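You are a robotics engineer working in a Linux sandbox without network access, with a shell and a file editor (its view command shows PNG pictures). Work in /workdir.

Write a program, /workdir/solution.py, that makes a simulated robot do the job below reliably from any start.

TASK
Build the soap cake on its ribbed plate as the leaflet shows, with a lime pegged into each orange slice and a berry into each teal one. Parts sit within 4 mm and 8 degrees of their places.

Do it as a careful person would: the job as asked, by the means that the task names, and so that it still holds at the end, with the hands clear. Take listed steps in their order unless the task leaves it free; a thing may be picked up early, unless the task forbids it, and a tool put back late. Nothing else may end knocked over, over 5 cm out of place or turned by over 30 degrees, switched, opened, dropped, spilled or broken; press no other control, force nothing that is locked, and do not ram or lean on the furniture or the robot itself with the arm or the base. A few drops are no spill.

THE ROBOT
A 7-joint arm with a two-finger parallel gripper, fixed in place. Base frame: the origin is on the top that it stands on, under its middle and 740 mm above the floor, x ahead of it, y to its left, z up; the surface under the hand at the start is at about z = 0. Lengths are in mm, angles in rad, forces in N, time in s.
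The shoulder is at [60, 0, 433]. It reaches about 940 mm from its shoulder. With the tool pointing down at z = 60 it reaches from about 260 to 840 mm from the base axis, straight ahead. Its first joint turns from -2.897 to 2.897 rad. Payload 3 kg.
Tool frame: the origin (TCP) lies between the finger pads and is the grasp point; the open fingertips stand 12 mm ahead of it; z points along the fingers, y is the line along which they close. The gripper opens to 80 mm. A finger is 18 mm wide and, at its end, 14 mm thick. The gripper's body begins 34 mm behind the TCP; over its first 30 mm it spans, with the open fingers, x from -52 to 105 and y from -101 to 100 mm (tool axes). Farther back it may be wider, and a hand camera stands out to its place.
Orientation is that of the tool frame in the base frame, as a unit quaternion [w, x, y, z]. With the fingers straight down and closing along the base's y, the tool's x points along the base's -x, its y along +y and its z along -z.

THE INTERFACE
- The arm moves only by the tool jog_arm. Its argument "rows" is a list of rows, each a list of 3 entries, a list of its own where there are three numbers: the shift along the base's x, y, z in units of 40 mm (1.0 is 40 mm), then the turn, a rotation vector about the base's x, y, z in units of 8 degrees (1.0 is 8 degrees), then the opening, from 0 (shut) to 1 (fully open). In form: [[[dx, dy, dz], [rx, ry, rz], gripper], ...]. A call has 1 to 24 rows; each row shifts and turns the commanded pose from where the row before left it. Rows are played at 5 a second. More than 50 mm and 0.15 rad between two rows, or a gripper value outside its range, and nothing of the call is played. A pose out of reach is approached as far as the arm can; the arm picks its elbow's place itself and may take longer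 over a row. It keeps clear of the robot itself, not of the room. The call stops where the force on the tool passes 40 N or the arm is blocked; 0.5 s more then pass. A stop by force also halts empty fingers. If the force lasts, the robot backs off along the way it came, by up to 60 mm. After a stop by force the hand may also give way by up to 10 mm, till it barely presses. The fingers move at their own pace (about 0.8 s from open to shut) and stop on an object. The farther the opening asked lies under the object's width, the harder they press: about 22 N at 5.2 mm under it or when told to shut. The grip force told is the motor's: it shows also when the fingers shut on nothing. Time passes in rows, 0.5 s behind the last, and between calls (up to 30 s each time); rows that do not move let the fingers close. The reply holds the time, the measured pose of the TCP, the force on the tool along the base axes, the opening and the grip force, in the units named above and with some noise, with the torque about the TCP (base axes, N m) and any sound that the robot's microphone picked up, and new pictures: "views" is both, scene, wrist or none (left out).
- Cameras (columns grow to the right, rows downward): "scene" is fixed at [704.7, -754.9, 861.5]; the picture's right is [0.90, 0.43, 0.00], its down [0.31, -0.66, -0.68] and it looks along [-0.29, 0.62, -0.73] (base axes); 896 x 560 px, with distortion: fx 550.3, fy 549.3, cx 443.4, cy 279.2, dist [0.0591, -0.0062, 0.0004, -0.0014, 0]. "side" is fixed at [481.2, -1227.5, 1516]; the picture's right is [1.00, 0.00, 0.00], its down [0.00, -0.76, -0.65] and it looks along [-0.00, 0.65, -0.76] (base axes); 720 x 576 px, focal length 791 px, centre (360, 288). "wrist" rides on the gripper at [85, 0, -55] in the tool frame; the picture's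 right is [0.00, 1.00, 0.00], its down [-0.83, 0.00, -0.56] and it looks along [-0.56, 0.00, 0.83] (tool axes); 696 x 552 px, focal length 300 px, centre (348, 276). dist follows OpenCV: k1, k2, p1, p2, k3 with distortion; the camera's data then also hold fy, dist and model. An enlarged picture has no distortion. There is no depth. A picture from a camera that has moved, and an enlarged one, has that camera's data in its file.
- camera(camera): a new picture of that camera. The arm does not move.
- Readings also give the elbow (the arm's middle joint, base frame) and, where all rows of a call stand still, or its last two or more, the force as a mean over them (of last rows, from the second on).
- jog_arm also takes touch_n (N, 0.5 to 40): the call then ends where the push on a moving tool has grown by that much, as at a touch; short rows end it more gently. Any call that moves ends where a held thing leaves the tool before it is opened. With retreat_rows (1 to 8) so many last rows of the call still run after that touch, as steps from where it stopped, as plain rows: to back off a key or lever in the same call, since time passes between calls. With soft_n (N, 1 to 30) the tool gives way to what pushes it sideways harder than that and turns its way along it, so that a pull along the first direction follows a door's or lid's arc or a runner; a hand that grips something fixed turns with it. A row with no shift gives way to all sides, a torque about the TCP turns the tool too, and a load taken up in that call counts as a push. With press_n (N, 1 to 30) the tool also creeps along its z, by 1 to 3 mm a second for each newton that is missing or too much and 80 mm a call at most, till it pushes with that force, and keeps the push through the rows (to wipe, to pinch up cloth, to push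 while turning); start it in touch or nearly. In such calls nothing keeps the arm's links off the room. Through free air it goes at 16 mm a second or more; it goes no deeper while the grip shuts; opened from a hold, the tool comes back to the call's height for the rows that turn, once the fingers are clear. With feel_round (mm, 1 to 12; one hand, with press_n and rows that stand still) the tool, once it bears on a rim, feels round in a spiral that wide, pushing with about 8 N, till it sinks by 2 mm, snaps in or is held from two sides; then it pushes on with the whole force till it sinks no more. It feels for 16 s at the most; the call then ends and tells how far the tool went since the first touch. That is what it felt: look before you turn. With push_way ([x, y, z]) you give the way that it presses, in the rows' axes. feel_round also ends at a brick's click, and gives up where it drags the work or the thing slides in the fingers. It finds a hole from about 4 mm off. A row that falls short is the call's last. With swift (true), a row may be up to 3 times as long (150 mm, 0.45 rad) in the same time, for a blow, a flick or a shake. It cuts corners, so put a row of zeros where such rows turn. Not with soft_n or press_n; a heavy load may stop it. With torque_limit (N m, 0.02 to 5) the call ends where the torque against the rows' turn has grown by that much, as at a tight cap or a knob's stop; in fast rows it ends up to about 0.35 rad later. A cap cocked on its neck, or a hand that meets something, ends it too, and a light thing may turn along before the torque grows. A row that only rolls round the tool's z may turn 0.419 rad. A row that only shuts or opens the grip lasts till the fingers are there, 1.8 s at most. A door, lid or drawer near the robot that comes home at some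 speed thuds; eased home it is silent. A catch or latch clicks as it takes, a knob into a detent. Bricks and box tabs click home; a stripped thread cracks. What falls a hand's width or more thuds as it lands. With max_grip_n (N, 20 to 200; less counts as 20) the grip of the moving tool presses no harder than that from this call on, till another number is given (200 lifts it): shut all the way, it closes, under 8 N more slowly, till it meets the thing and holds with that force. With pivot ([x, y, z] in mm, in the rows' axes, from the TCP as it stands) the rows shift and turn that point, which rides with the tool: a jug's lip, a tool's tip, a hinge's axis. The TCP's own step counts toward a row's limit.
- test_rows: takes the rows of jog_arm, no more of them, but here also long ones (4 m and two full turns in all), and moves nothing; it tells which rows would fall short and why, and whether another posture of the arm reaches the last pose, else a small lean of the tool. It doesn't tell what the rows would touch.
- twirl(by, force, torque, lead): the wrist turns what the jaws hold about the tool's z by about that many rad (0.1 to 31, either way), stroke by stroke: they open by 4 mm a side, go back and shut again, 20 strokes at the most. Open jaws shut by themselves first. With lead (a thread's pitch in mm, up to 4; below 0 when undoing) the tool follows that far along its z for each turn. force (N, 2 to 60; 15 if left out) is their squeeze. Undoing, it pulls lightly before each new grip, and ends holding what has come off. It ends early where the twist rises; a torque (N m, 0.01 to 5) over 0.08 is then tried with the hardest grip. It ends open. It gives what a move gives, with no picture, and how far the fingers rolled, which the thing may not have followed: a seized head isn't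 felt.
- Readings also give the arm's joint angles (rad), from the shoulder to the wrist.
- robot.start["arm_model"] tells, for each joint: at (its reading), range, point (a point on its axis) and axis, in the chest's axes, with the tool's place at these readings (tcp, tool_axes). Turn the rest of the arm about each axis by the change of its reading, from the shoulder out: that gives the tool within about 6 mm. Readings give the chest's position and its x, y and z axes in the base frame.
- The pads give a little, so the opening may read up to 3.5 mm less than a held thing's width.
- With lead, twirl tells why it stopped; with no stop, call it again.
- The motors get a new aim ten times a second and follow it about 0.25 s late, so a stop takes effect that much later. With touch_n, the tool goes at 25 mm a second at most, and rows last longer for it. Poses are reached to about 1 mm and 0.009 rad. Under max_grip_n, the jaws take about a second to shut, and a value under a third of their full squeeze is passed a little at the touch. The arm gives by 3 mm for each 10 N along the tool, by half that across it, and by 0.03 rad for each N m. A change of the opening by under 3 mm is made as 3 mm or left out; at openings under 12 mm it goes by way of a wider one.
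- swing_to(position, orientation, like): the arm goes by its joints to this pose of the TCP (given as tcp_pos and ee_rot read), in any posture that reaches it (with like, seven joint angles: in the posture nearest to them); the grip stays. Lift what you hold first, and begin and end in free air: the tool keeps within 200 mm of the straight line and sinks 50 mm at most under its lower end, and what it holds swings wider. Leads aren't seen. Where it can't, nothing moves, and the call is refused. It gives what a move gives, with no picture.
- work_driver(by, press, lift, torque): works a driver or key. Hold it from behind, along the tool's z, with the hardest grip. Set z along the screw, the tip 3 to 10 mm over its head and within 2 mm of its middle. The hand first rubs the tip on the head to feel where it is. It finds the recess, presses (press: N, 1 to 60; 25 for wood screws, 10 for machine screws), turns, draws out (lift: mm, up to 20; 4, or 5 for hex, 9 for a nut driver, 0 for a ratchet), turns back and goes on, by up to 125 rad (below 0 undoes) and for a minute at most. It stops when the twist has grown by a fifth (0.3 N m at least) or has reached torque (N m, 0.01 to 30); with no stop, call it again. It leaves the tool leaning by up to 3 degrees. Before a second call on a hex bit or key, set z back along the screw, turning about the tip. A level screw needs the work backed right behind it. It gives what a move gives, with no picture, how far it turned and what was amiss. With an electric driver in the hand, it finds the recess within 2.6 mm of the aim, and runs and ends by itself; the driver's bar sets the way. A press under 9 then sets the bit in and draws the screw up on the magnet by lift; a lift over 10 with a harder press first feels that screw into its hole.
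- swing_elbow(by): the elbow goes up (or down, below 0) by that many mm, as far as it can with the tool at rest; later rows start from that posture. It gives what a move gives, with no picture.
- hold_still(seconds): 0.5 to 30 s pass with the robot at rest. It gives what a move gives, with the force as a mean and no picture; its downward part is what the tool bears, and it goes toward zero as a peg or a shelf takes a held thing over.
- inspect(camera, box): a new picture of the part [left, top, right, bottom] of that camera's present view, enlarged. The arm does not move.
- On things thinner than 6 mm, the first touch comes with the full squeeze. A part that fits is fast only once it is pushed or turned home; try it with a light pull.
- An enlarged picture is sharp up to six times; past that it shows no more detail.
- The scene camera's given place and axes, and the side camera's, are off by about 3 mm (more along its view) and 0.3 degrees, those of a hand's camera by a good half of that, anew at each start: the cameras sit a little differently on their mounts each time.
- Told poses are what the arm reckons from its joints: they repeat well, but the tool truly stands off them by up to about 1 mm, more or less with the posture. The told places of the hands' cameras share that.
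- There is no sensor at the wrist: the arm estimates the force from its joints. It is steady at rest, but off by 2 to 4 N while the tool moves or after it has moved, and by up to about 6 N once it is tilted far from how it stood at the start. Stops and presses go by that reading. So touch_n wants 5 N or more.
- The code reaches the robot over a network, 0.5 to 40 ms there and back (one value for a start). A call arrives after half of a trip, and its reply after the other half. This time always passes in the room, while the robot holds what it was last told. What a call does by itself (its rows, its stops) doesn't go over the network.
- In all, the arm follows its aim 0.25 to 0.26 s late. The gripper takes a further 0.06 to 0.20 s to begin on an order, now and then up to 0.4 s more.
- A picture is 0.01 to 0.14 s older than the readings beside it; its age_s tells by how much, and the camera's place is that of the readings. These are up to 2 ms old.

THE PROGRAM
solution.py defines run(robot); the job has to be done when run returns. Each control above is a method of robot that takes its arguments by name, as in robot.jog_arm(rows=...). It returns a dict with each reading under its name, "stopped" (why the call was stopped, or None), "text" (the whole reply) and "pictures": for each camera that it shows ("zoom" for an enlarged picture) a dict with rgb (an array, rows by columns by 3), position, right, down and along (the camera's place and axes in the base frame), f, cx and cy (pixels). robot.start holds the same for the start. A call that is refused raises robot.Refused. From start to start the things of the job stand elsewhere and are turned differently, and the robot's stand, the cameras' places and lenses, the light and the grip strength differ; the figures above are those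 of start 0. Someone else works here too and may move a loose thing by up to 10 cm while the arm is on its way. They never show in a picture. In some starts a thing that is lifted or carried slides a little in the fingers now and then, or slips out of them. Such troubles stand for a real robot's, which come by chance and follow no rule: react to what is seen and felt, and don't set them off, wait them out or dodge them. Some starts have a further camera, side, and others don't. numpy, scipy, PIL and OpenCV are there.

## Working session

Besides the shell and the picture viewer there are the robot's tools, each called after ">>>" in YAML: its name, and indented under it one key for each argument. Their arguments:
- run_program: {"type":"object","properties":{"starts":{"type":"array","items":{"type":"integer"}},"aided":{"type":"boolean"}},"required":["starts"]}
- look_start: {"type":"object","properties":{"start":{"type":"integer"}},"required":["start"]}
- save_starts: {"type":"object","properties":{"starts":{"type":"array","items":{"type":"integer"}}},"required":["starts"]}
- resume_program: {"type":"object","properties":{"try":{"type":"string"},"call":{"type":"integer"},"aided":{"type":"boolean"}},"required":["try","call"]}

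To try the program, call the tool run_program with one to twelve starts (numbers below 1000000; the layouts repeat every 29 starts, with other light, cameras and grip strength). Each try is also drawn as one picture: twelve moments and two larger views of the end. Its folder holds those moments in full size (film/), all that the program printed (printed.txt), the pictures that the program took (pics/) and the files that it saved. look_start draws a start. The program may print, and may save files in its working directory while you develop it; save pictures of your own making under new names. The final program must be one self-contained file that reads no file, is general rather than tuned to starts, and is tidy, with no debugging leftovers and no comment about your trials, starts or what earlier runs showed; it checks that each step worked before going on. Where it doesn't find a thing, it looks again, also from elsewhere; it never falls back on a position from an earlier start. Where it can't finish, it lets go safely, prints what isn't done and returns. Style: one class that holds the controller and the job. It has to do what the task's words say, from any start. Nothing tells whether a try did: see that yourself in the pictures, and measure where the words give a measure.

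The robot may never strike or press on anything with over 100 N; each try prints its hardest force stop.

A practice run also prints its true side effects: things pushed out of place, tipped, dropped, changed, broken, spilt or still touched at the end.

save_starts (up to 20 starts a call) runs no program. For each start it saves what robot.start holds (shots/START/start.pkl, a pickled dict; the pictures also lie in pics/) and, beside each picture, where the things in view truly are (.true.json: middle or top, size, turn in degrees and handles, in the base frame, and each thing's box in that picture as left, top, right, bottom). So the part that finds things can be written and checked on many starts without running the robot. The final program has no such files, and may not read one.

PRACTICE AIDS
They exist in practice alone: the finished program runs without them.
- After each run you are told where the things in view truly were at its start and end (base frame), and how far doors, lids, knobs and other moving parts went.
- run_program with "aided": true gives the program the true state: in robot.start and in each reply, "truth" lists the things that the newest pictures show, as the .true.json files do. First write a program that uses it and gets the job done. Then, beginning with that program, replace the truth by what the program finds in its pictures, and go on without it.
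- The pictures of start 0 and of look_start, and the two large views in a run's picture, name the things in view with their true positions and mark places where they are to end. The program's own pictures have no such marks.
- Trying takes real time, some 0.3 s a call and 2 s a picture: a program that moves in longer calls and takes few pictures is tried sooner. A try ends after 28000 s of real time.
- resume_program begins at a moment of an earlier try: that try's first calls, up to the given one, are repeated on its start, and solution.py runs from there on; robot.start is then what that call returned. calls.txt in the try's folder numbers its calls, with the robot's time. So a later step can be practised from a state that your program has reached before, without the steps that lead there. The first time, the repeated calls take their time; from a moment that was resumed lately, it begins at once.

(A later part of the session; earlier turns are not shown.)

>>> run_program:
  starts: [229,230,231,232,233,234,235,236,237,238,239,240]

```text
start 229: the program ran to its end; ended at 1160 s after 871 calls; force stops 0; side effects: none; picture: runs/047_start229/film.png
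truly, at the start (base frame, mm): lemongrass soap slice middle [515.0, 272.0, 29.0], turned 142.0 degrees; pegged soap lime middle [262.0, 80.0, 16.0], turned 44.0 degrees; mint soap slice middle [438.0, 387.0, 20.0], turned 36.0 degrees; soap berry middle [210.0, 54.0, 17.0], turned -161.0 degrees; lemongrass soap slice middle [784.0, 146.0, 29.0], turned -13.0 degrees; pegged soap lime middle [173.0, -12.0, 16.0], turned 114.0 degrees; mint soap slice middle [694.0, 472.0, 26.0], turned 53.0 degrees; soap berry middle [402.0, -27.0, 26.0], turned 142.0 degrees; lemongrass soap slice middle [749.0, 333.0, 29.0], turned -84.0 degrees; pegged soap lime middle [540.0, -78.0, 25.0], turned -164.0 degrees; mint soap slice middle [620.0, 25.0, 29.0], turned 135.0 degrees; soap berry middle [310.0, -227.0, 26.0], turned -84.0 degrees; lemongrass soap slice middle [603.0, 182.0, 29.0], turned 135.0 degrees; pegged soap lime middle [457.0, -194.0, 25.0], turned -70.0 degrees; mint soap slice middle [666.0, 246.0, 29.0], turned 135.0 degrees; soap berry middle [421.0, -167.0, 26.0], turned -154.0 degrees
truly, at the end (base frame, mm): lemongrass soap slice middle [427.0, 48.0, 45.0], turned -135.0 degrees; pegged soap lime middle [507.0, 44.0, 69.0], turned 45.0 degrees; mint soap slice middle [466.0, 30.0, 45.0], turned -90.0 degrees; soap berry middle [466.0, 146.0, 70.0], turned -57.0 degrees; lemongrass soap slice middle [505.0, 46.0, 45.0], turned -45.0 degrees; pegged soap lime middle [425.0, 127.0, 69.0], turned -135.0 degrees; mint soap slice middle [410.0, 87.0, 45.0], turned 179.0 degrees; soap berry middle [408.0, 87.0, 70.0], turned 116.0 degrees; lemongrass soap slice middle [427.0, 126.0, 45.0], turned 135.0 degrees; pegged soap lime middle [508.0, 129.0, 69.0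], turned -45.0 degrees; mint soap slice middle [521.0, 87.0, 45.0], turned 0.0 degrees; soap berry middle [466.0, 27.0, 70.0], turned -157.0 degrees; lemongrass soap slice middle [506.0, 126.0, 45.0], turned 45.0 degrees; pegged soap lime middle [427.0, 47.0, 69.0], turned 135.0 degrees; mint soap slice middle [466.0, 143.0, 45.0], turned 90.0 degrees; soap berry middle [524.0, 87.0, 70.0], turned -117.0 degrees
355MB 1107s 4 setbacks; The cake is complete.

start 230: the program ran to its end; ended at 1103 s after 844 calls; force stops 0; side effects: none; picture: runs/047_start230/film.png
truly, at the start (base frame, mm): lemongrass soap slice middle [491.0, 343.0, 20.0], turned 52.0 degrees; pegged soap lime middle [427.0, 214.0, 25.0], turned 136.0 degrees; mint soap slice middle [585.0, 286.0, 29.0], turned -42.0 degrees; soap berry middle [200.0, 45.0, 9.0], turned 50.0 degrees; lemongrass soap slice middle [826.0, 172.0, 29.0], turned -135.0 degrees; pegged soap lime middle [182.0, -29.0, 14.0], turned -43.0 degrees; mint soap slice middle [712.0, 414.0, 29.0], turned -136.0 degrees; soap berry middle [593.0, -62.0, 26.0], turned 80.0 degrees; lemongrass soap slice middle [693.0, 222.0, 29.0], turned -154.0 degrees; pegged soap lime middle [477.0, -138.0, 25.0], turned -52.0 degrees; mint soap slice middle [739.0, 109.0, 29.0], turned -143.0 degrees; soap berry middle [267.0, -177.0, 26.0], turned -46.0 degrees; lemongrass soap slice middle [603.0, 182.0, 29.0], turned 135.0 degrees; pegged soap lime middle [518.0, -68.0, 25.0], turned -157.0 degrees; mint soap slice middle [812.0, 349.0, 27.0], turned 70.0 degrees; soap berry middle [581.0, -18.0, 26.0], turned 29.0 degrees
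truly, at the end (base frame, mm): lemongrass soap slice middle [425.0, 47.0, 45.0], turned -134.0 degrees; pegged soap lime middle [425.0, 127.0, 69.0], turned 45.0 degrees; mint soap slice middle [410.0, 86.0, 45.0], turned 180.0 degrees; soap berry middle [523.0, 86.0, 70.0], turned -57.0 degrees; lemongrass soap slice middle [504.0, 125.0, 45.0], turned 45.0 degrees; pegged soap lime middle [507.0, 126.0, 69.0], turned -45.0 degrees; mint soap slice middle [466.0, 142.0, 45.0], turned 90.0 degrees; soap berry middle [466.0, 145.0, 70.0], turned 151.0 degrees; lemongrass soap slice middle [504.0, 47.0, 45.0], turned -45.0 degrees; pegged soap lime middle [506.0, 45.0, 69.0], turned 45.0 degrees; mint soap slice middle [521.0, 86.0, 45.0], turned 0.0 degrees; soap berry middle [408.0, 86.0, 70.0], turned 95.0 degrees; lemongrass soap slice middle [426.0, 126.0, 45.0], turned 136.0 degrees; pegged soap lime middle [424.0, 45.0, 69.0], turned -45.0 degrees; mint soap slice middle [465.0, 30.0, 45.0], turned -90.0 degrees; soap berry middle [465.0, 27.0, 70.0], turned 9.0 degrees
348MB 1033s 2 setbacks; The cake is complete.

start 231: the program ran to its end; ended at 1116 s after 856 calls; force stops 0; side effects: none; picture: runs/047_start231/film.png
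truly, at the start (base frame, mm): lemongrass soap slice middle [531.0, 378.0, 29.0], turned -175.0 degrees; pegged soap lime middle [195.0, 86.0, 16.0], turned 167.0 degrees; mint soap slice middle [614.0, 557.0, 20.0], turned -77.0 degrees; soap berry middle [274.0, 167.0, 17.0], turned 179.0 degrees; lemongrass soap slice middle [767.0, 287.0, 29.0], turned 135.0 degrees; pegged soap lime middle [221.0, -45.0, 25.0], turned 100.0 degrees; mint soap slice middle [644.0, 435.0, 29.0], turned 39.0 degrees; soap berry middle [507.0, 87.0, 18.0], turned -46.0 degrees; lemongrass soap slice middle [870.0, 257.0, 29.0], turned 124.0 degrees; pegged soap lime middle [542.0, -16.0, 25.0], turned -71.0 degrees; mint soap slice middle [600.0, 86.0, 29.0], turned -162.0 degrees; soap berry middle [379.0, -140.0, 26.0], turned 15.0 degrees; lemongrass soap slice middle [724.0, 194.0, 29.0], turned -61.0 degrees; pegged soap lime middle [509.0, -64.0, 25.0], turned -135.0 degrees; mint soap slice middle [702.0, 352.0, 29.0], turned 135.0 degrees; soap berry middle [415.0, -35.0, 30.0], turned -135.0 degrees
truly, at the end (base frame, mm): lemongrass soap slice middle [462.0, 232.0, 45.0], turned 135.0 degrees; pegged soap lime middle [461.0, 234.0, 69.0], turned 45.0 degrees; mint soap slice middle [501.0, 248.0, 45.0], turned 90.0 degrees; soap berry middle [560.0, 194.0, 70.0], turned 138.0 degrees; lemongrass soap slice middle [462.0, 154.0, 45.0], turned -135.0 degrees; pegged soap lime middle [543.0, 151.0, 69.0], turned -136.0 degrees; mint soap slice middle [557.0, 193.0, 45.0], turned 0.0 degrees; soap berry middle [501.0, 134.0, 70.0], turned 165.0 degrees; lemongrass soap slice middle [541.0, 232.0, 45.0], turned 45.0 degrees; pegged soap lime middle [544.0, 233.0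, 69.0], turned 135.0 degrees; mint soap slice middle [501.0, 137.0, 45.0], turned -90.0 degrees; soap berry middle [443.0, 193.0, 70.0], turned 52.0 degrees; lemongrass soap slice middle [541.0, 153.0, 45.0], turned -45.0 degrees; pegged soap lime middle [460.0, 153.0, 69.0], turned -45.0 degrees; mint soap slice middle [446.0, 192.0, 45.0], turned -179.0 degrees; soap berry middle [500.0, 251.0, 70.0], turned -73.0 degrees
349MB 1041s 2 setbacks; The cake is complete.

start 232: the program ran to its end; ended at 860 s after 691 calls; force stops 0; side effects: none; picture: runs/047_start232/film.png
truly, at the start (base frame, mm): lemongrass soap slice middle [356.0, -244.0, 20.0], turned -48.0 degrees; pegged soap lime middle [662.0, -393.0, 25.0], turned 97.0 degrees; mint soap slice middle [255.0, 36.0, 29.0], turned -135.0 degrees; soap berry middle [486.0, -264.0, 26.0], turned -119.0 degrees; lemongrass soap slice middle [276.0, 327.0, 20.0], turned -155.0 degrees; pegged soap lime middle [540.0, -380.0, 16.0], turned 126.0 degrees; mint soap slice middle [226.0, -166.0, 20.0], turned -84.0 degrees; soap berry middle [650.0, -9.0, 26.0], turned 175.0 degrees; lemongrass soap slice middle [277.0, 140.0, 29.0], turned -67.0 degrees; pegged soap lime middle [639.0, -115.0, 25.0], turned -31.0 degrees; mint soap slice middle [453.0, 144.0, 29.0], turned 12.0 degrees; soap berry middle [827.0, -177.0, 26.0], turned 0.0 degrees; lemongrass soap slice middle [402.0, 43.0, 29.0], turned -155.0 degrees; pegged soap lime middle [700.0, -83.0, 25.0], turned 70.0 degrees; mint soap slice middle [194.0, 230.0, 26.0], turned 152.0 degrees; soap berry middle [529.0, 38.0, 26.0], turned 38.0 degrees
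truly, at the end (base frame, mm): lemongrass soap slice middle [440.0, -140.0, 45.0], turned -135.0 degrees; pegged soap lime middle [521.0, -142.0, 69.0], turned 44.0 degrees; mint soap slice middle [424.0, -101.0, 45.0], turned 180.0 degrees; soap berry middle [481.0, -159.0, 70.0], turned -164.0 degrees; lemongrass soap slice middle [520.0, -61.0, 45.0], turned 46.0 degrees; pegged soap lime middle [522.0, -59.0, 69.0], turned 135.0 degrees; mint soap slice middle [535.0, -101.0, 45.0], turned 0.0 degrees; soap berry middle [422.0, -101.0, 70.0], turned 132.0 degrees; lemongrass soap slice middle [440.0, -61.0, 45.0], turned 135.0 degrees; pegged soap lime middle [438.0, -141.0, 69.0], turned -45.0 degrees; mint soap slice middle [480.0, -157.0, 45.0], turned -90.0 degrees; soap berry middle [538.0, -101.0, 70.0], turned -161.0 degrees; lemongrass soap slice middle [519.0, -140.0, 45.0], turned -45.0 degrees; pegged soap lime middle [439.0, -60.0, 69.0], turned -135.0 degrees; mint soap slice middle [480.0, -45.0, 45.0], turned 90.0 degrees; soap berry middle [479.0, -42.0, 70.0], turned 64.0 degrees
337MB 792s 0 setbacks; The cake is complete.

start 233: the program ran to its end; ended at 1004 s after 758 calls; force stops 0; side effects: none; picture: runs/047_start233/film.png
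truly, at the start (base frame, mm): lemongrass soap slice middle [553.0, 213.0, 29.0], turned -68.0 degrees; pegged soap lime middle [175.0, 11.0, 16.0], turned -42.0 degrees; mint soap slice middle [444.0, 281.0, 23.0], turned -107.0 degrees; soap berry middle [201.0, 78.0, 9.0], turned -30.0 degrees; lemongrass soap slice middle [865.0, 212.0, 29.0], turned 43.0 degrees; pegged soap lime middle [173.0, -66.0, 25.0], turned -178.0 degrees; mint soap slice middle [577.0, 405.0, 24.0], turned -98.0 degrees; soap berry middle [409.0, -30.0, 26.0], turned -124.0 degrees; lemongrass soap slice middle [838.0, 332.0, 25.0], turned 155.0 degrees; pegged soap lime middle [483.0, -93.0, 25.0], turned -171.0 degrees; mint soap slice middle [664.0, 134.0, 29.0], turned -123.0 degrees; soap berry middle [368.0, -258.0, 26.0], turned -160.0 degrees; lemongrass soap slice middle [627.0, -14.0, 29.0], turned -45.0 degrees; pegged soap lime middle [533.0, -51.0, 25.0], turned -126.0 degrees; mint soap slice middle [738.0, 176.0, 29.0], turned -128.0 degrees; soap berry middle [496.0, -145.0, 26.0], turned 52.0 degrees
truly, at the end (base frame, mm): lemongrass soap slice middle [425.0, 47.0, 45.0], turned -135.0 degrees; pegged soap lime middle [424.0, 128.0, 69.0], turned 45.0 degrees; mint soap slice middle [410.0, 86.0, 45.0], turned 180.0 degrees; soap berry middle [523.0, 86.0, 70.0], turned 99.0 degrees; lemongrass soap slice middle [426.0, 126.0, 45.0], turned 135.0 degrees; pegged soap lime middle [506.0, 43.0, 69.0], turned -135.0 degrees; mint soap slice middle [465.0, 142.0, 45.0], turned 91.0 degrees; soap berry middle [465.0, 144.0, 70.0], turned -118.0 degrees; lemongrass soap slice middle [504.0, 46.0, 45.0], turned -45.0 degrees; pegged soap lime middle [424.0, 45.0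, 69.0], turned -45.0 degrees; mint soap slice middle [521.0, 86.0, 45.0], turned 0.0 degrees; soap berry middle [464.0, 27.0, 70.0], turned 178.0 degrees; lemongrass soap slice middle [505.0, 125.0, 45.0], turned 45.0 degrees; pegged soap lime middle [507.0, 127.0, 69.0], turned -45.0 degrees; mint soap slice middle [464.0, 30.0, 45.0], turned -90.0 degrees; soap berry middle [406.0, 86.0, 70.0], turned 70.0 degrees
363MB 1013s 1 setbacks; The cake is complete.

start 234: the program ran to its end; ended at 982 s after 735 calls; force stops 0; side effects: none; picture: runs/047_start234/film.png
truly, at the start (base frame, mm): lemongrass soap slice middle [356.0, 219.0, 20.0], turned 63.0 degrees; pegged soap lime middle [160.0, -79.0, 25.0], turned 150.0 degrees; mint soap slice middle [776.0, 401.0, 24.0], turned -76.0 degrees; soap berry middle [209.0, -104.0, 26.0], turned -165.0 degrees; lemongrass soap slice middle [801.0, 114.0, 29.0], turned -132.0 degrees; pegged soap lime middle [224.0, -189.0, 25.0], turned 26.0 degrees; mint soap slice middle [578.0, 402.0, 24.0], turned 36.0 degrees; soap berry middle [503.0, -60.0, 26.0], turned 41.0 degrees; lemongrass soap slice middle [884.0, 211.0, 29.0], turned 28.0 degrees; pegged soap lime middle [445.0, -151.0, 16.0], turned -52.0 degrees; mint soap slice middle [641.0, 114.0, 29.0], turned 57.0 degrees; soap berry middle [395.0, -223.0, 26.0], turned 14.0 degrees; lemongrass soap slice middle [603.0, 182.0, 29.0], turned 135.0 degrees; pegged soap lime middle [465.0, -133.0, 25.0], turned 35.0 degrees; mint soap slice middle [691.0, 212.0, 29.0], turned -80.0 degrees; soap berry middle [554.0, 1.0, 26.0], turned 103.0 degrees
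truly, at the end (base frame, mm): lemongrass soap slice middle [506.0, 47.0, 45.0], turned -44.0 degrees; pegged soap lime middle [122.0, -74.0, 10.0], turned -76.0 degrees; mint soap slice middle [409.0, 86.0, 45.0], turned -180.0 degrees; soap berry middle [631.0, 236.0, 26.0], turned -166.0 degrees; lemongrass soap slice middle [425.0, 126.0, 45.0], turned 135.0 degrees; pegged soap lime middle [508.0, 45.0, 69.0], turned 45.0 degrees; mint soap slice middle [466.0, 30.0, 45.0], turned -90.0 degrees; soap berry middle [503.0, -60.0, 26.0], turned 41.0 degrees; lemongrass soap slice middle [425.0, 47.0, 45.0], turned -135.0 degrees; pegged soap lime middle [424.0, 45.0, 69.0], turned 135.0 degrees; mint soap slice middle [466.0, 142.0, 45.0], turned 90.0 degrees; soap berry middle [395.0, -223.0, 26.0], turned 14.0 degrees; lemongrass soap slice middle [505.0, 127.0, 45.0], turned 45.0 degrees; pegged soap lime middle [507.0, 129.0, 69.0], turned 135.0 degrees; mint soap slice middle [522.0, 86.0, 45.0], turned 0.0 degrees; soap berry middle [554.0, 1.0, 26.0], turned 103.0 degrees
350MB 932s 6 setbacks; CUT

start 235: the program ran to its end; ended at 338 s after 288 calls; force stops 0; side effects: none; picture: runs/047_start235/film.png
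truly, at the start (base frame, mm): lemongrass soap slice middle [464.0, 287.0, 24.0], turned 52.0 degrees; pegged soap lime middle [531.0, 220.0, 25.0], turned 87.0 degrees; mint soap slice middle [594.0, 410.0, 25.0], turned -39.0 degrees; soap berry middle [237.0, 117.0, 9.0], turned -137.0 degrees; lemongrass soap slice middle [877.0, 203.0, 29.0], turned 20.0 degrees; pegged soap lime middle [318.0, 139.0, 16.0], turned 81.0 degrees; mint soap slice middle [695.0, 433.0, 29.0], turned 164.0 degrees; soap berry middle [366.0, -48.0, 30.0], turned -135.0 degrees; lemongrass soap slice middle [789.0, 369.0, 27.0], turned 13.0 degrees; pegged soap lime middle [474.0, -168.0, 25.0], turned 173.0 degrees; mint soap slice middle [710.0, 85.0, 29.0], turned 133.0 degrees; soap berry middle [346.0, -267.0, 26.0], turned -51.0 degrees; lemongrass soap slice middle [603.0, 182.0, 29.0], turned 135.0 degrees; pegged soap lime middle [509.0, -98.0, 25.0], turned -7.0 degrees; mint soap slice middle [667.0, 246.0, 29.0], turned 135.0 degrees; soap berry middle [587.0, -7.0, 26.0], turned 108.0 degrees
truly, at the end (base frame, mm): lemongrass soap slice middle [426.0, 125.0, 45.0], turned 135.0 degrees; pegged soap lime middle [531.0, 220.0, 25.0], turned 87.0 degrees; mint soap slice middle [594.0, 410.0, 25.0], turned -39.0 degrees; soap berry middle [237.0, 117.0, 9.0], turned -137.0 degrees; lemongrass soap slice middle [425.0, 47.0, 45.0], turned -135.0 degrees; pegged soap lime middle [318.0, 139.0, 16.0], turned 81.0 degrees; mint soap slice middle [695.0, 433.0, 29.0], turned 164.0 degrees; soap berry middle [366.0, -48.0, 30.0], turned -135.0 degrees; lemongrass soap slice middle [860.0, 399.0, 20.0], turned 20.0 degrees; pegged soap lime middle [474.0, -168.0, 25.0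], turned 173.0 degrees; mint soap slice middle [710.0, 85.0, 29.0], turned 133.0 degrees; soap berry middle [346.0, -267.0, 26.0], turned -51.0 degrees; lemongrass soap slice middle [505.0, 127.0, 45.0], turned 45.0 degrees; pegged soap lime middle [509.0, -98.0, 25.0], turned -7.0 degrees; mint soap slice middle [667.0, 246.0, 29.0], turned 135.0 degrees; soap berry middle [587.0, -7.0, 26.0], turned 108.0 degrees
338MB 330s 5 setbacks; CUT

start 236: the program ran to its end; ended at 622 s after 496 calls; force stops 0; side effects: none; picture: runs/047_start236/film.png
truly, at the start (base frame, mm): lemongrass soap slice middle [517.0, 341.0, 24.0], turned -115.0 degrees; pegged soap lime middle [235.0, 18.0, 25.0], turned -143.0 degrees; mint soap slice middle [692.0, 300.0, 29.0], turned -31.0 degrees; soap berry middle [346.0, 135.0, 26.0], turned -123.0 degrees; lemongrass soap slice middle [767.0, 216.0, 29.0], turned 135.0 degrees; pegged soap lime middle [223.0, -70.0, 16.0], turned -137.0 degrees; mint soap slice middle [466.0, 424.0, 20.0], turned 41.0 degrees; soap berry middle [676.0, 32.0, 26.0], turned 97.0 degrees; lemongrass soap slice middle [766.0, 345.0, 29.0], turned 135.0 degrees; pegged soap lime middle [525.0, -51.0, 25.0], turned 55.0 degrees; mint soap slice middle [598.0, -1.0, 29.0], turned 127.0 degrees; soap berry middle [281.0, -190.0, 26.0], turned 60.0 degrees; lemongrass soap slice middle [688.0, 167.0, 29.0], turned 137.0 degrees; pegged soap lime middle [466.0, -121.0, 25.0], turned 176.0 degrees; mint soap slice middle [837.0, 294.0, 29.0], turned 109.0 degrees; soap berry middle [578.0, -81.0, 26.0], turned 178.0 degrees
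truly, at the end (base frame, mm): lemongrass soap slice middle [540.0, 81.0, 45.0], turned -45.0 degrees; pegged soap lime middle [235.0, 18.0, 25.0], turned -143.0 degrees; mint soap slice middle [501.0, 177.0, 45.0], turned 90.0 degrees; soap berry middle [346.0, 135.0, 26.0], turned -123.0 degrees; lemongrass soap slice middle [461.0, 160.0, 45.0], turned 135.0 degrees; pegged soap lime middle [223.0, -70.0, 16.0], turned -137.0 degrees; mint soap slice middle [556.0, 121.0, 45.0], turned 0.0 degrees; soap berry middle [676.0, 32.0, 26.0], turned 97.0 degrees; lemongrass soap slice middle [460.0, 83.0, 45.0], turned -135.0 degrees; pegged soap lime middle [525.0, -51.0, 25.0], turned 55.0 degrees; mint soap slice middle [446.0, 121.0, 45.0], turned -180.0 degrees; soap berry middle [281.0, -190.0, 26.0], turned 60.0 degrees; lemongrass soap slice middle [540.0, 161.0, 45.0], turned 45.0 degrees; pegged soap lime middle [466.0, -121.0, 25.0], turned 176.0 degrees; mint soap slice middle [500.0, 65.0, 45.0], turned -90.0 degrees; soap berry middle [578.0, -81.0, 26.0], turned 178.0 degrees
334MB 550s 9 setbacks; CUT

start 237: the program ran to its end; ended at 943 s after 750 calls; force stops 0; side effects: none; picture: runs/047_start237/film.png
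truly, at the start (base frame, mm): lemongrass soap slice middle [474.0, 481.0, 20.0], turned -108.0 degrees; pegged soap lime middle [235.0, -86.0, 25.0], turned 26.0 degrees; mint soap slice middle [703.0, 401.0, 29.0], turned -142.0 degrees; soap berry middle [234.0, 3.0, 26.0], turned -29.0 degrees; lemongrass soap slice middle [776.0, 200.0, 29.0], turned 22.0 degrees; pegged soap lime middle [269.0, 48.0, 25.0], turned -179.0 degrees; mint soap slice middle [766.0, 448.0, 29.0], turned -127.0 degrees; soap berry middle [506.0, -58.0, 26.0], turned -89.0 degrees; lemongrass soap slice middle [823.0, 315.0, 29.0], turned 166.0 degrees; pegged soap lime middle [362.0, -52.0, 29.0], turned -135.0 degrees; mint soap slice middle [737.0, 116.0, 29.0], turned -152.0 degrees; soap berry middle [414.0, -226.0, 26.0], turned 105.0 degrees; lemongrass soap slice middle [638.0, 217.0, 29.0], turned 135.0 degrees; pegged soap lime middle [546.0, -24.0, 25.0], turned -134.0 degrees; mint soap slice middle [703.0, 292.0, 29.0], turned -41.0 degrees; soap berry middle [649.0, 22.0, 26.0], turned 51.0 degrees
truly, at the end (base frame, mm): lemongrass soap slice middle [541.0, 160.0, 45.0], turned 45.0 degrees; pegged soap lime middle [460.0, 163.0, 69.0], turned 45.0 degrees; mint soap slice middle [501.0, 178.0, 45.0], turned 90.0 degrees; soap berry middle [501.0, 63.0, 70.0], turned 66.0 degrees; lemongrass soap slice middle [461.0, 82.0, 45.0], turned -135.0 degrees; pegged soap lime middle [541.0, 80.0, 69.0], turned 45.0 degrees; mint soap slice middle [557.0, 121.0, 45.0], turned 0.0 degrees; soap berry middle [442.0, 121.0, 70.0], turned -112.0 degrees; lemongrass soap slice middle [540.0, 81.0, 45.0], turned -45.0 degrees; pegged soap lime middle [460.0, 81.0, 69.0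], turned -45.0 degrees; mint soap slice middle [444.0, 122.0, 45.0], turned 180.0 degrees; soap berry middle [502.0, 180.0, 70.0], turned -171.0 degrees; lemongrass soap slice middle [462.0, 161.0, 45.0], turned 135.0 degrees; pegged soap lime middle [543.0, 162.0, 69.0], turned -45.0 degrees; mint soap slice middle [500.0, 65.0, 45.0], turned -90.0 degrees; soap berry middle [560.0, 121.0, 70.0], turned 105.0 degrees
334MB 833s 2 setbacks; The cake is complete.

start 238: the program ran to its end; ended at 1111 s after 839 calls; force stops 0; side effects: none; picture: runs/047_start238/film.png
truly, at the start (base frame, mm): lemongrass soap slice middle [567.0, 413.0, 20.0], turned 52.0 degrees; pegged soap lime middle [207.0, -4.0, 13.0], turned 139.0 degrees; mint soap slice middle [546.0, 255.0, 29.0], turned 171.0 degrees; soap berry middle [221.0, -170.0, 26.0], turned 18.0 degrees; lemongrass soap slice middle [732.0, 181.0, 29.0], turned 135.0 degrees; pegged soap lime middle [222.0, 52.0, 16.0], turned 52.0 degrees; mint soap slice middle [665.0, 374.0, 29.0], turned 135.0 degrees; soap berry middle [431.0, -60.0, 26.0], turned -37.0 degrees; lemongrass soap slice middle [883.0, 216.0, 29.0], turned 79.0 degrees; pegged soap lime middle [496.0, -129.0, 25.0], turned 0.0 degrees; mint soap slice middle [558.0, -63.0, 29.0], turned 115.0 degrees; soap berry middle [380.0, -240.0, 26.0], turned -91.0 degrees; lemongrass soap slice middle [603.0, 182.0, 29.0], turned 135.0 degrees; pegged soap lime middle [419.0, -101.0, 29.0], turned -135.0 degrees; mint soap slice middle [817.0, 150.0, 29.0], turned 116.0 degrees; soap berry middle [445.0, -168.0, 26.0], turned 2.0 degrees
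truly, at the end (base frame, mm): lemongrass soap slice middle [506.0, 126.0, 45.0], turned 45.0 degrees; pegged soap lime middle [424.0, 128.0, 69.0], turned 44.0 degrees; mint soap slice middle [409.0, 87.0, 45.0], turned -180.0 degrees; soap berry middle [465.0, 27.0, 70.0], turned 52.0 degrees; lemongrass soap slice middle [426.0, 126.0, 45.0], turned 135.0 degrees; pegged soap lime middle [509.0, 45.0, 69.0], turned 45.0 degrees; mint soap slice middle [466.0, 142.0, 45.0], turned 90.0 degrees; soap berry middle [466.0, 144.0, 70.0], turned 51.0 degrees; lemongrass soap slice middle [506.0, 47.0, 45.0], turned -45.0 degrees; pegged soap lime middle [508.0, 127.0, 69.0], turned -45.0 degrees; mint soap slice middle [521.0, 87.0, 45.0], turned 0.0 degrees; soap berry middle [523.0, 86.0, 70.0], turned -78.0 degrees; lemongrass soap slice middle [425.0, 46.0, 45.0], turned -135.0 degrees; pegged soap lime middle [424.0, 45.0, 69.0], turned 135.0 degrees; mint soap slice middle [466.0, 30.0, 45.0], turned -90.0 degrees; soap berry middle [406.0, 87.0, 70.0], turned 75.0 degrees
394MB 1061s 3 setbacks; The cake is complete.

start 239: the program ran to its end; ended at 1047 s after 790 calls; force stops 0; side effects: none; picture: runs/047_start239/film.png
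truly, at the start (base frame, mm): lemongrass soap slice middle [81.0, -379.0, 20.0], turned -40.0 degrees; pegged soap lime middle [287.0, -658.0, 25.0], turned 59.0 degrees; mint soap slice middle [124.0, -184.0, 25.0], turned 179.0 degrees; soap berry middle [165.0, -535.0, 26.0], turned 105.0 degrees; lemongrass soap slice middle [318.0, 21.0, 29.0], turned 1.0 degrees; pegged soap lime middle [239.0, -616.0, 29.0], turned 177.0 degrees; mint soap slice middle [221.0, 85.0, 29.0], turned 154.0 degrees; soap berry middle [371.0, -371.0, 18.0], turned -179.0 degrees; lemongrass soap slice middle [384.0, 122.0, 27.0], turned 168.0 degrees; pegged soap lime middle [293.0, -531.0, 29.0], turned -90.0 degrees; mint soap slice middle [439.0, -346.0, 29.0], turned 34.0 degrees; soap berry middle [424.0, -632.0, 26.0], turned -52.0 degrees; lemongrass soap slice middle [352.0, -140.0, 29.0], turned -34.0 degrees; pegged soap lime middle [431.0, -495.0, 25.0], turned -131.0 degrees; mint soap slice middle [298.0, -55.0, 29.0], turned -180.0 degrees; soap berry middle [368.0, -531.0, 30.0], turned -90.0 degrees
truly, at the end (base frame, mm): lemongrass soap slice middle [268.0, -255.0, 45.0], turned 91.0 degrees; pegged soap lime middle [269.0, -369.0, 69.0], turned 0.0 degrees; mint soap slice middle [228.0, -351.0, 45.0], turned -134.0 degrees; soap berry middle [228.0, -270.0, 70.0], turned 92.0 degrees; lemongrass soap slice middle [268.0, -367.0, 45.0], turned -90.0 degrees; pegged soap lime middle [328.0, -310.0, 69.0], turned -90.0 degrees; mint soap slice middle [308.0, -350.0, 45.0], turned -45.0 degrees; soap berry middle [226.0, -352.0, 70.0], turned -53.0 degrees; lemongrass soap slice middle [325.0, -310.0, 45.0], turned -1.0 degrees; pegged soap lime middle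 [209.0, -312.0, 69.0], turned -90.0 degrees; mint soap slice middle [230.0, -271.0, 45.0], turned 135.0 degrees; soap berry middle [310.0, -352.0, 70.0], turned -39.0 degrees; lemongrass soap slice middle [211.0, -311.0, 45.0], turned -179.0 degrees; pegged soap lime middle [268.0, -253.0, 69.0], turned -180.0 degrees; mint soap slice middle [307.0, -269.0, 45.0], turned 45.0 degrees; soap berry middle [309.0, -267.0, 70.0], turned -10.0 degrees
365MB 1018s 0 setbacks; The cake is complete.

start 240: the program ran to its end; ended at 1249 s after 974 calls; force stops 0; side effects: none; picture: runs/047_start240/film.png
truly, at the start (base frame, mm): lemongrass soap slice middle [432.0, 251.0, 25.0], turned -45.0 degrees; pegged soap lime middle [187.0, 11.0, 16.0], turned 140.0 degrees; mint soap slice middle [767.0, 398.0, 26.0], turned 141.0 degrees; soap berry middle [233.0, -155.0, 26.0], turned 115.0 degrees; lemongrass soap slice middle [836.0, 332.0, 26.0], turned 9.0 degrees; pegged soap lime middle [192.0, -125.0, 25.0], turned -46.0 degrees; mint soap slice middle [625.0, 346.0, 29.0], turned 48.0 degrees; soap berry middle [600.0, 48.0, 26.0], turned -142.0 degrees; lemongrass soap slice middle [730.0, 309.0, 29.0], turned 135.0 degrees; pegged soap lime middle [502.0, -122.0, 25.0], turned -153.0 degrees; mint soap slice middle [602.0, 157.0, 29.0], turned -70.0 degrees; soap berry middle [375.0, -213.0, 26.0], turned -92.0 degrees; lemongrass soap slice middle [563.0, -24.0, 29.0], turned 175.0 degrees; pegged soap lime middle [443.0, -206.0, 25.0], turned -24.0 degrees; mint soap slice middle [666.0, 246.0, 29.0], turned 135.0 degrees; soap berry middle [412.0, -165.0, 26.0], turned 79.0 degrees
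truly, at the end (base frame, mm): lemongrass soap slice middle [425.0, 46.0, 45.0], turned -135.0 degrees; pegged soap lime middle [423.0, 128.0, 69.0], turned -135.0 degrees; mint soap slice middle [521.0, 86.0, 45.0], turned 0.0 degrees; soap berry middle [465.0, 145.0, 70.0], turned -173.0 degrees; lemongrass soap slice middle [425.0, 126.0, 45.0], turned 135.0 degrees; pegged soap lime middle [506.0, 46.0, 69.0], turned -136.0 degrees; mint soap slice middle [465.0, 142.0, 45.0], turned 90.0 degrees; soap berry middle [524.0, 86.0, 70.0], turned -164.0 degrees; lemongrass soap slice middle [505.0, 126.0, 45.0], turned 45.0 degrees; pegged soap lime middle [506.0, 129.0, 69.0], turned -45.0 degrees; mint soap slice middle [464.0, 30.0, 45.0], turned -90.0 degrees; soap berry middle [465.0, 28.0, 70.0], turned -21.0 degrees; lemongrass soap slice middle [505.0, 47.0, 45.0], turned -45.0 degrees; pegged soap lime middle [423.0, 44.0, 69.0], turned -45.0 degrees; mint soap slice middle [410.0, 86.0, 45.0], turned -179.0 degrees; soap berry middle [407.0, 87.0, 70.0], turned 155.0 degrees
379MB 1087s 6 setbacks; The cake is complete.
```

```bash
cd /workdir; ls; wc -l src/*.py; python tmp/lg.py 047 234 235 236
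```

```text
pics
runs
shots
solution.py
src
src_015
src_017
src_021
src_023
src_025
src_026
src_026b
src_027
src_029
src_030
src_031
src_034
src_044
start0
tmp
  292 src/1_base.py
  445 src/2_vision.py
  146 src/3_plan.py
  304 src/4_grasp.py
  284 src/5_robot.py
  393 src/6_job.py
    4 src/9_run.py
 1868 total
== 047_start234
   160 rec lime [ 200.6 -190.3 12. ] t14 h0 sup 0.00 n3 #13
   160 survey 17 plate [465.6 86.7] corr [0.2 2.2 1.1] gains [1. 1. 1.1]
   160 SEARCH [507. 45. 0.] {'lime': 1}
   206 rec lime [ 465.5 -132.7 25.3] t0 h-145 sup 1.04 n3 #19
 610 PICK lime [ 445.1 -151.1 16.5] t94 h140 cost 2.9 w32/40 [ 446. -154. 24.] lean 3 cam -0 sl 3 -> [631. 221. 18.] t94 l3 10s #92 call 482
   667 rec lime [630.1 237.2 16.5] t92 h-30 sup 1.01 n3 #96
 775 PICK berry [ 208.7 -103.9 25.5] t0 h5 cost 1.5 w20/46 [ 211. -105. 40.] lean 15 cam 15 sl 0 -> [631. 237. 9.] t0 l15 32s #115 call 603
   793 test_rows would fall short: row 1, 2 (row 1: the arm would meet the robot's body; short by 14.0 mm and 0.0 rad; another posture of the arm reaches the last pose)
   793 ### Setback: the arm cannot go straight down here.
 793 PICK berry [ 208.5 -103.8 25.6] t0 h4 cost 2.6 w20/28 [ 205. -105. 37.] lean 23 cam 23 sl 0 -> [631. 237. 9.] t0 l23 32s #117 call 610
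   832 REFUSED swing_to it found no way there; nothing moved [0.58, 0.79, -1.03, 2.75, -2.1, -0.45, 1.31] [1.3, 1.1, -1.73, 2.86, -0.89, 0.58, -0.04]
   832 REFUSED swing_to it found no way there; nothing moved [0.58, 0.79, -1.03, 2.75, -2.1, -0.45, 1.31] [0.94, 0.94, -1.38, 2.8, -1.5, 0.06, 0.63]
       (x5 more)
   880 rec berry [630.6 236.6 25.3] t0 h-5 sup 0.98 n3 #121
 880 PICK lime [160.6 -78.6 25.2] t0 h151 cost 9.1 w46/56 [170. -84. 26.] lean 40 cam 40 sl 0 way [ 76. -43.] -> [424. 129. 53.] t10 l30 4s #122 call 
   908 SEARCH [161. -79. 9.] {'lime': 1}
   936 rec lime [123.4 -75.6 11.2] t105 h-77 sup 0.78 n2 #124
   936 ### Setback: the fingers missed the lime part.
   951 rec lime [122.6 -74.5 9.7] t105 h-75 sup 0.94 n3 #126
   951 ### Setback: no grasp for any lime part.
   966 rec lime [122.7 -74.4 9.6] t104 h-75 sup 0.95 n3 #128
   966 ### Setback: no grasp for any lime part.
   982 rec lime [122.7 -74.4 9.7] t104 h-75 sup 0.96 n3 #130
   982 ### Setback: no grasp for any lime part.
   982 CUT #131 6
   982 ### The cake is complete.
== 047_start235
 169 PICK orange [789.4 369.8 27.4] t14 h12 cost 3.7 w54/80 [800. 368. 42.] lean 31 cam 31 sl 2 -> [505. 127. 25.] t0 l45 0s #24 call 160
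   194 SEARCH [786. 366. 8.] {'orange': 1}
   238 rec orange [860.3 400.7 19.9] t0 h20 sup 0.78 n3 #26
   238 ### Setback: the fingers missed the orange part.
 273 PICK orange [602.9 182.6 29. ] t0 h135 cost 0.2 w53/67 [603. 183. 37.] lean 0 cam -0 sl -0 -> [505. 127. 25.] t0 l0 1s #32 call 235
   315 rec orange [860.4 400.4 19.8] t0 h20 sup 0.79 n3 #38
   315 ### Setback: no grasp for any orange part.
   327 rec orange [860.4 400.6 19.8] t0 h20 sup 0.78 n3 #40
   327 ### Setback: no grasp for any orange part.
   338 rec orange [860.2 400.7 19.8] t0 h20 sup 0.78 n3 #42
   338 ### Setback: no grasp for any orange part.
   338 CUT #43 15
   338 ### The cake is complete.
== 047_start236
   105 rec lime [244.3 18.4 32.7] t85 h112 sup 0.26 n4 #13
   105 survey 17 plate [501. 121.6] corr [-0.7 3.5 -4.4] gains [1. 1. 1.]
   105 SEARCH [542. 81. 0.] {'lime': 1}
   141 rec lime [235.8 16.9 25.1] t0 h-143 sup 1.06 n3 #19
 177 PICK orange [765.6 344.8 28.6] t0 h135 cost 0.9 w53/67 [764. 344. 45.] lean 15 cam 15 sl 0 -> [461. 82. 25.] t0 l15 1s #25 call 173
   208 fit check_load orange #28 d [ 2.7 -0.2 3.2] r [ 0. -1. 0.3] sup 0.72
   208 ### Setback: the orange part slid in the fingers.
 460 PICK core [890.8 214.4 37.3] t0 h2 cost 3.8 w54/80 [887. 213. 65.] lean 38 cam 38 sl 0 -> [501. 122. 25.] t0 l37 0s #73 call 386
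   479 stopped jog_arm stopped in row 7: the held thing left the tool; the commanded pose is now the measured one [-3.0, 0.5, 1.4]
   486 SEARCH [887. 212. 136.] {'core': 1}
   503 ### Setback: the core part slipped out of the fingers.
   503 SEARCH [ 343. -117. 0.] {'core': 1}
   520 ### Setback: not found yet: core.
   520 SEARCH [401. 223. 0.] {'core': 1}
   534 ### Setback: not found yet: core.
   534 SEARCH [683. -61. 0.] {'core': 1}
   548 ### Setback: not found yet: core.
   548 SEARCH [542. 81. 0.] {'core': 1}
   583 rec core [929.1 159.3 27.9] t90 h-100 sup 0.84 n3 #75
   600 rec core [929.1 159.4 27.5] t90 h118 sup 0.98 n3 #77
   600 ### Setback: no grasp for any core part.
   612 rec core [929.1 159.3 27.5] t90 h64 sup 1.00 n3 #79
   612 ### Setback: no grasp for any core part.
   622 rec core [929. 159.5 27.6] t90 h97 sup 1.00 n3 #81
   622 ### Setback: no grasp for any core part.
   622 CUT #82 10
   622 ### The cake is complete.
```

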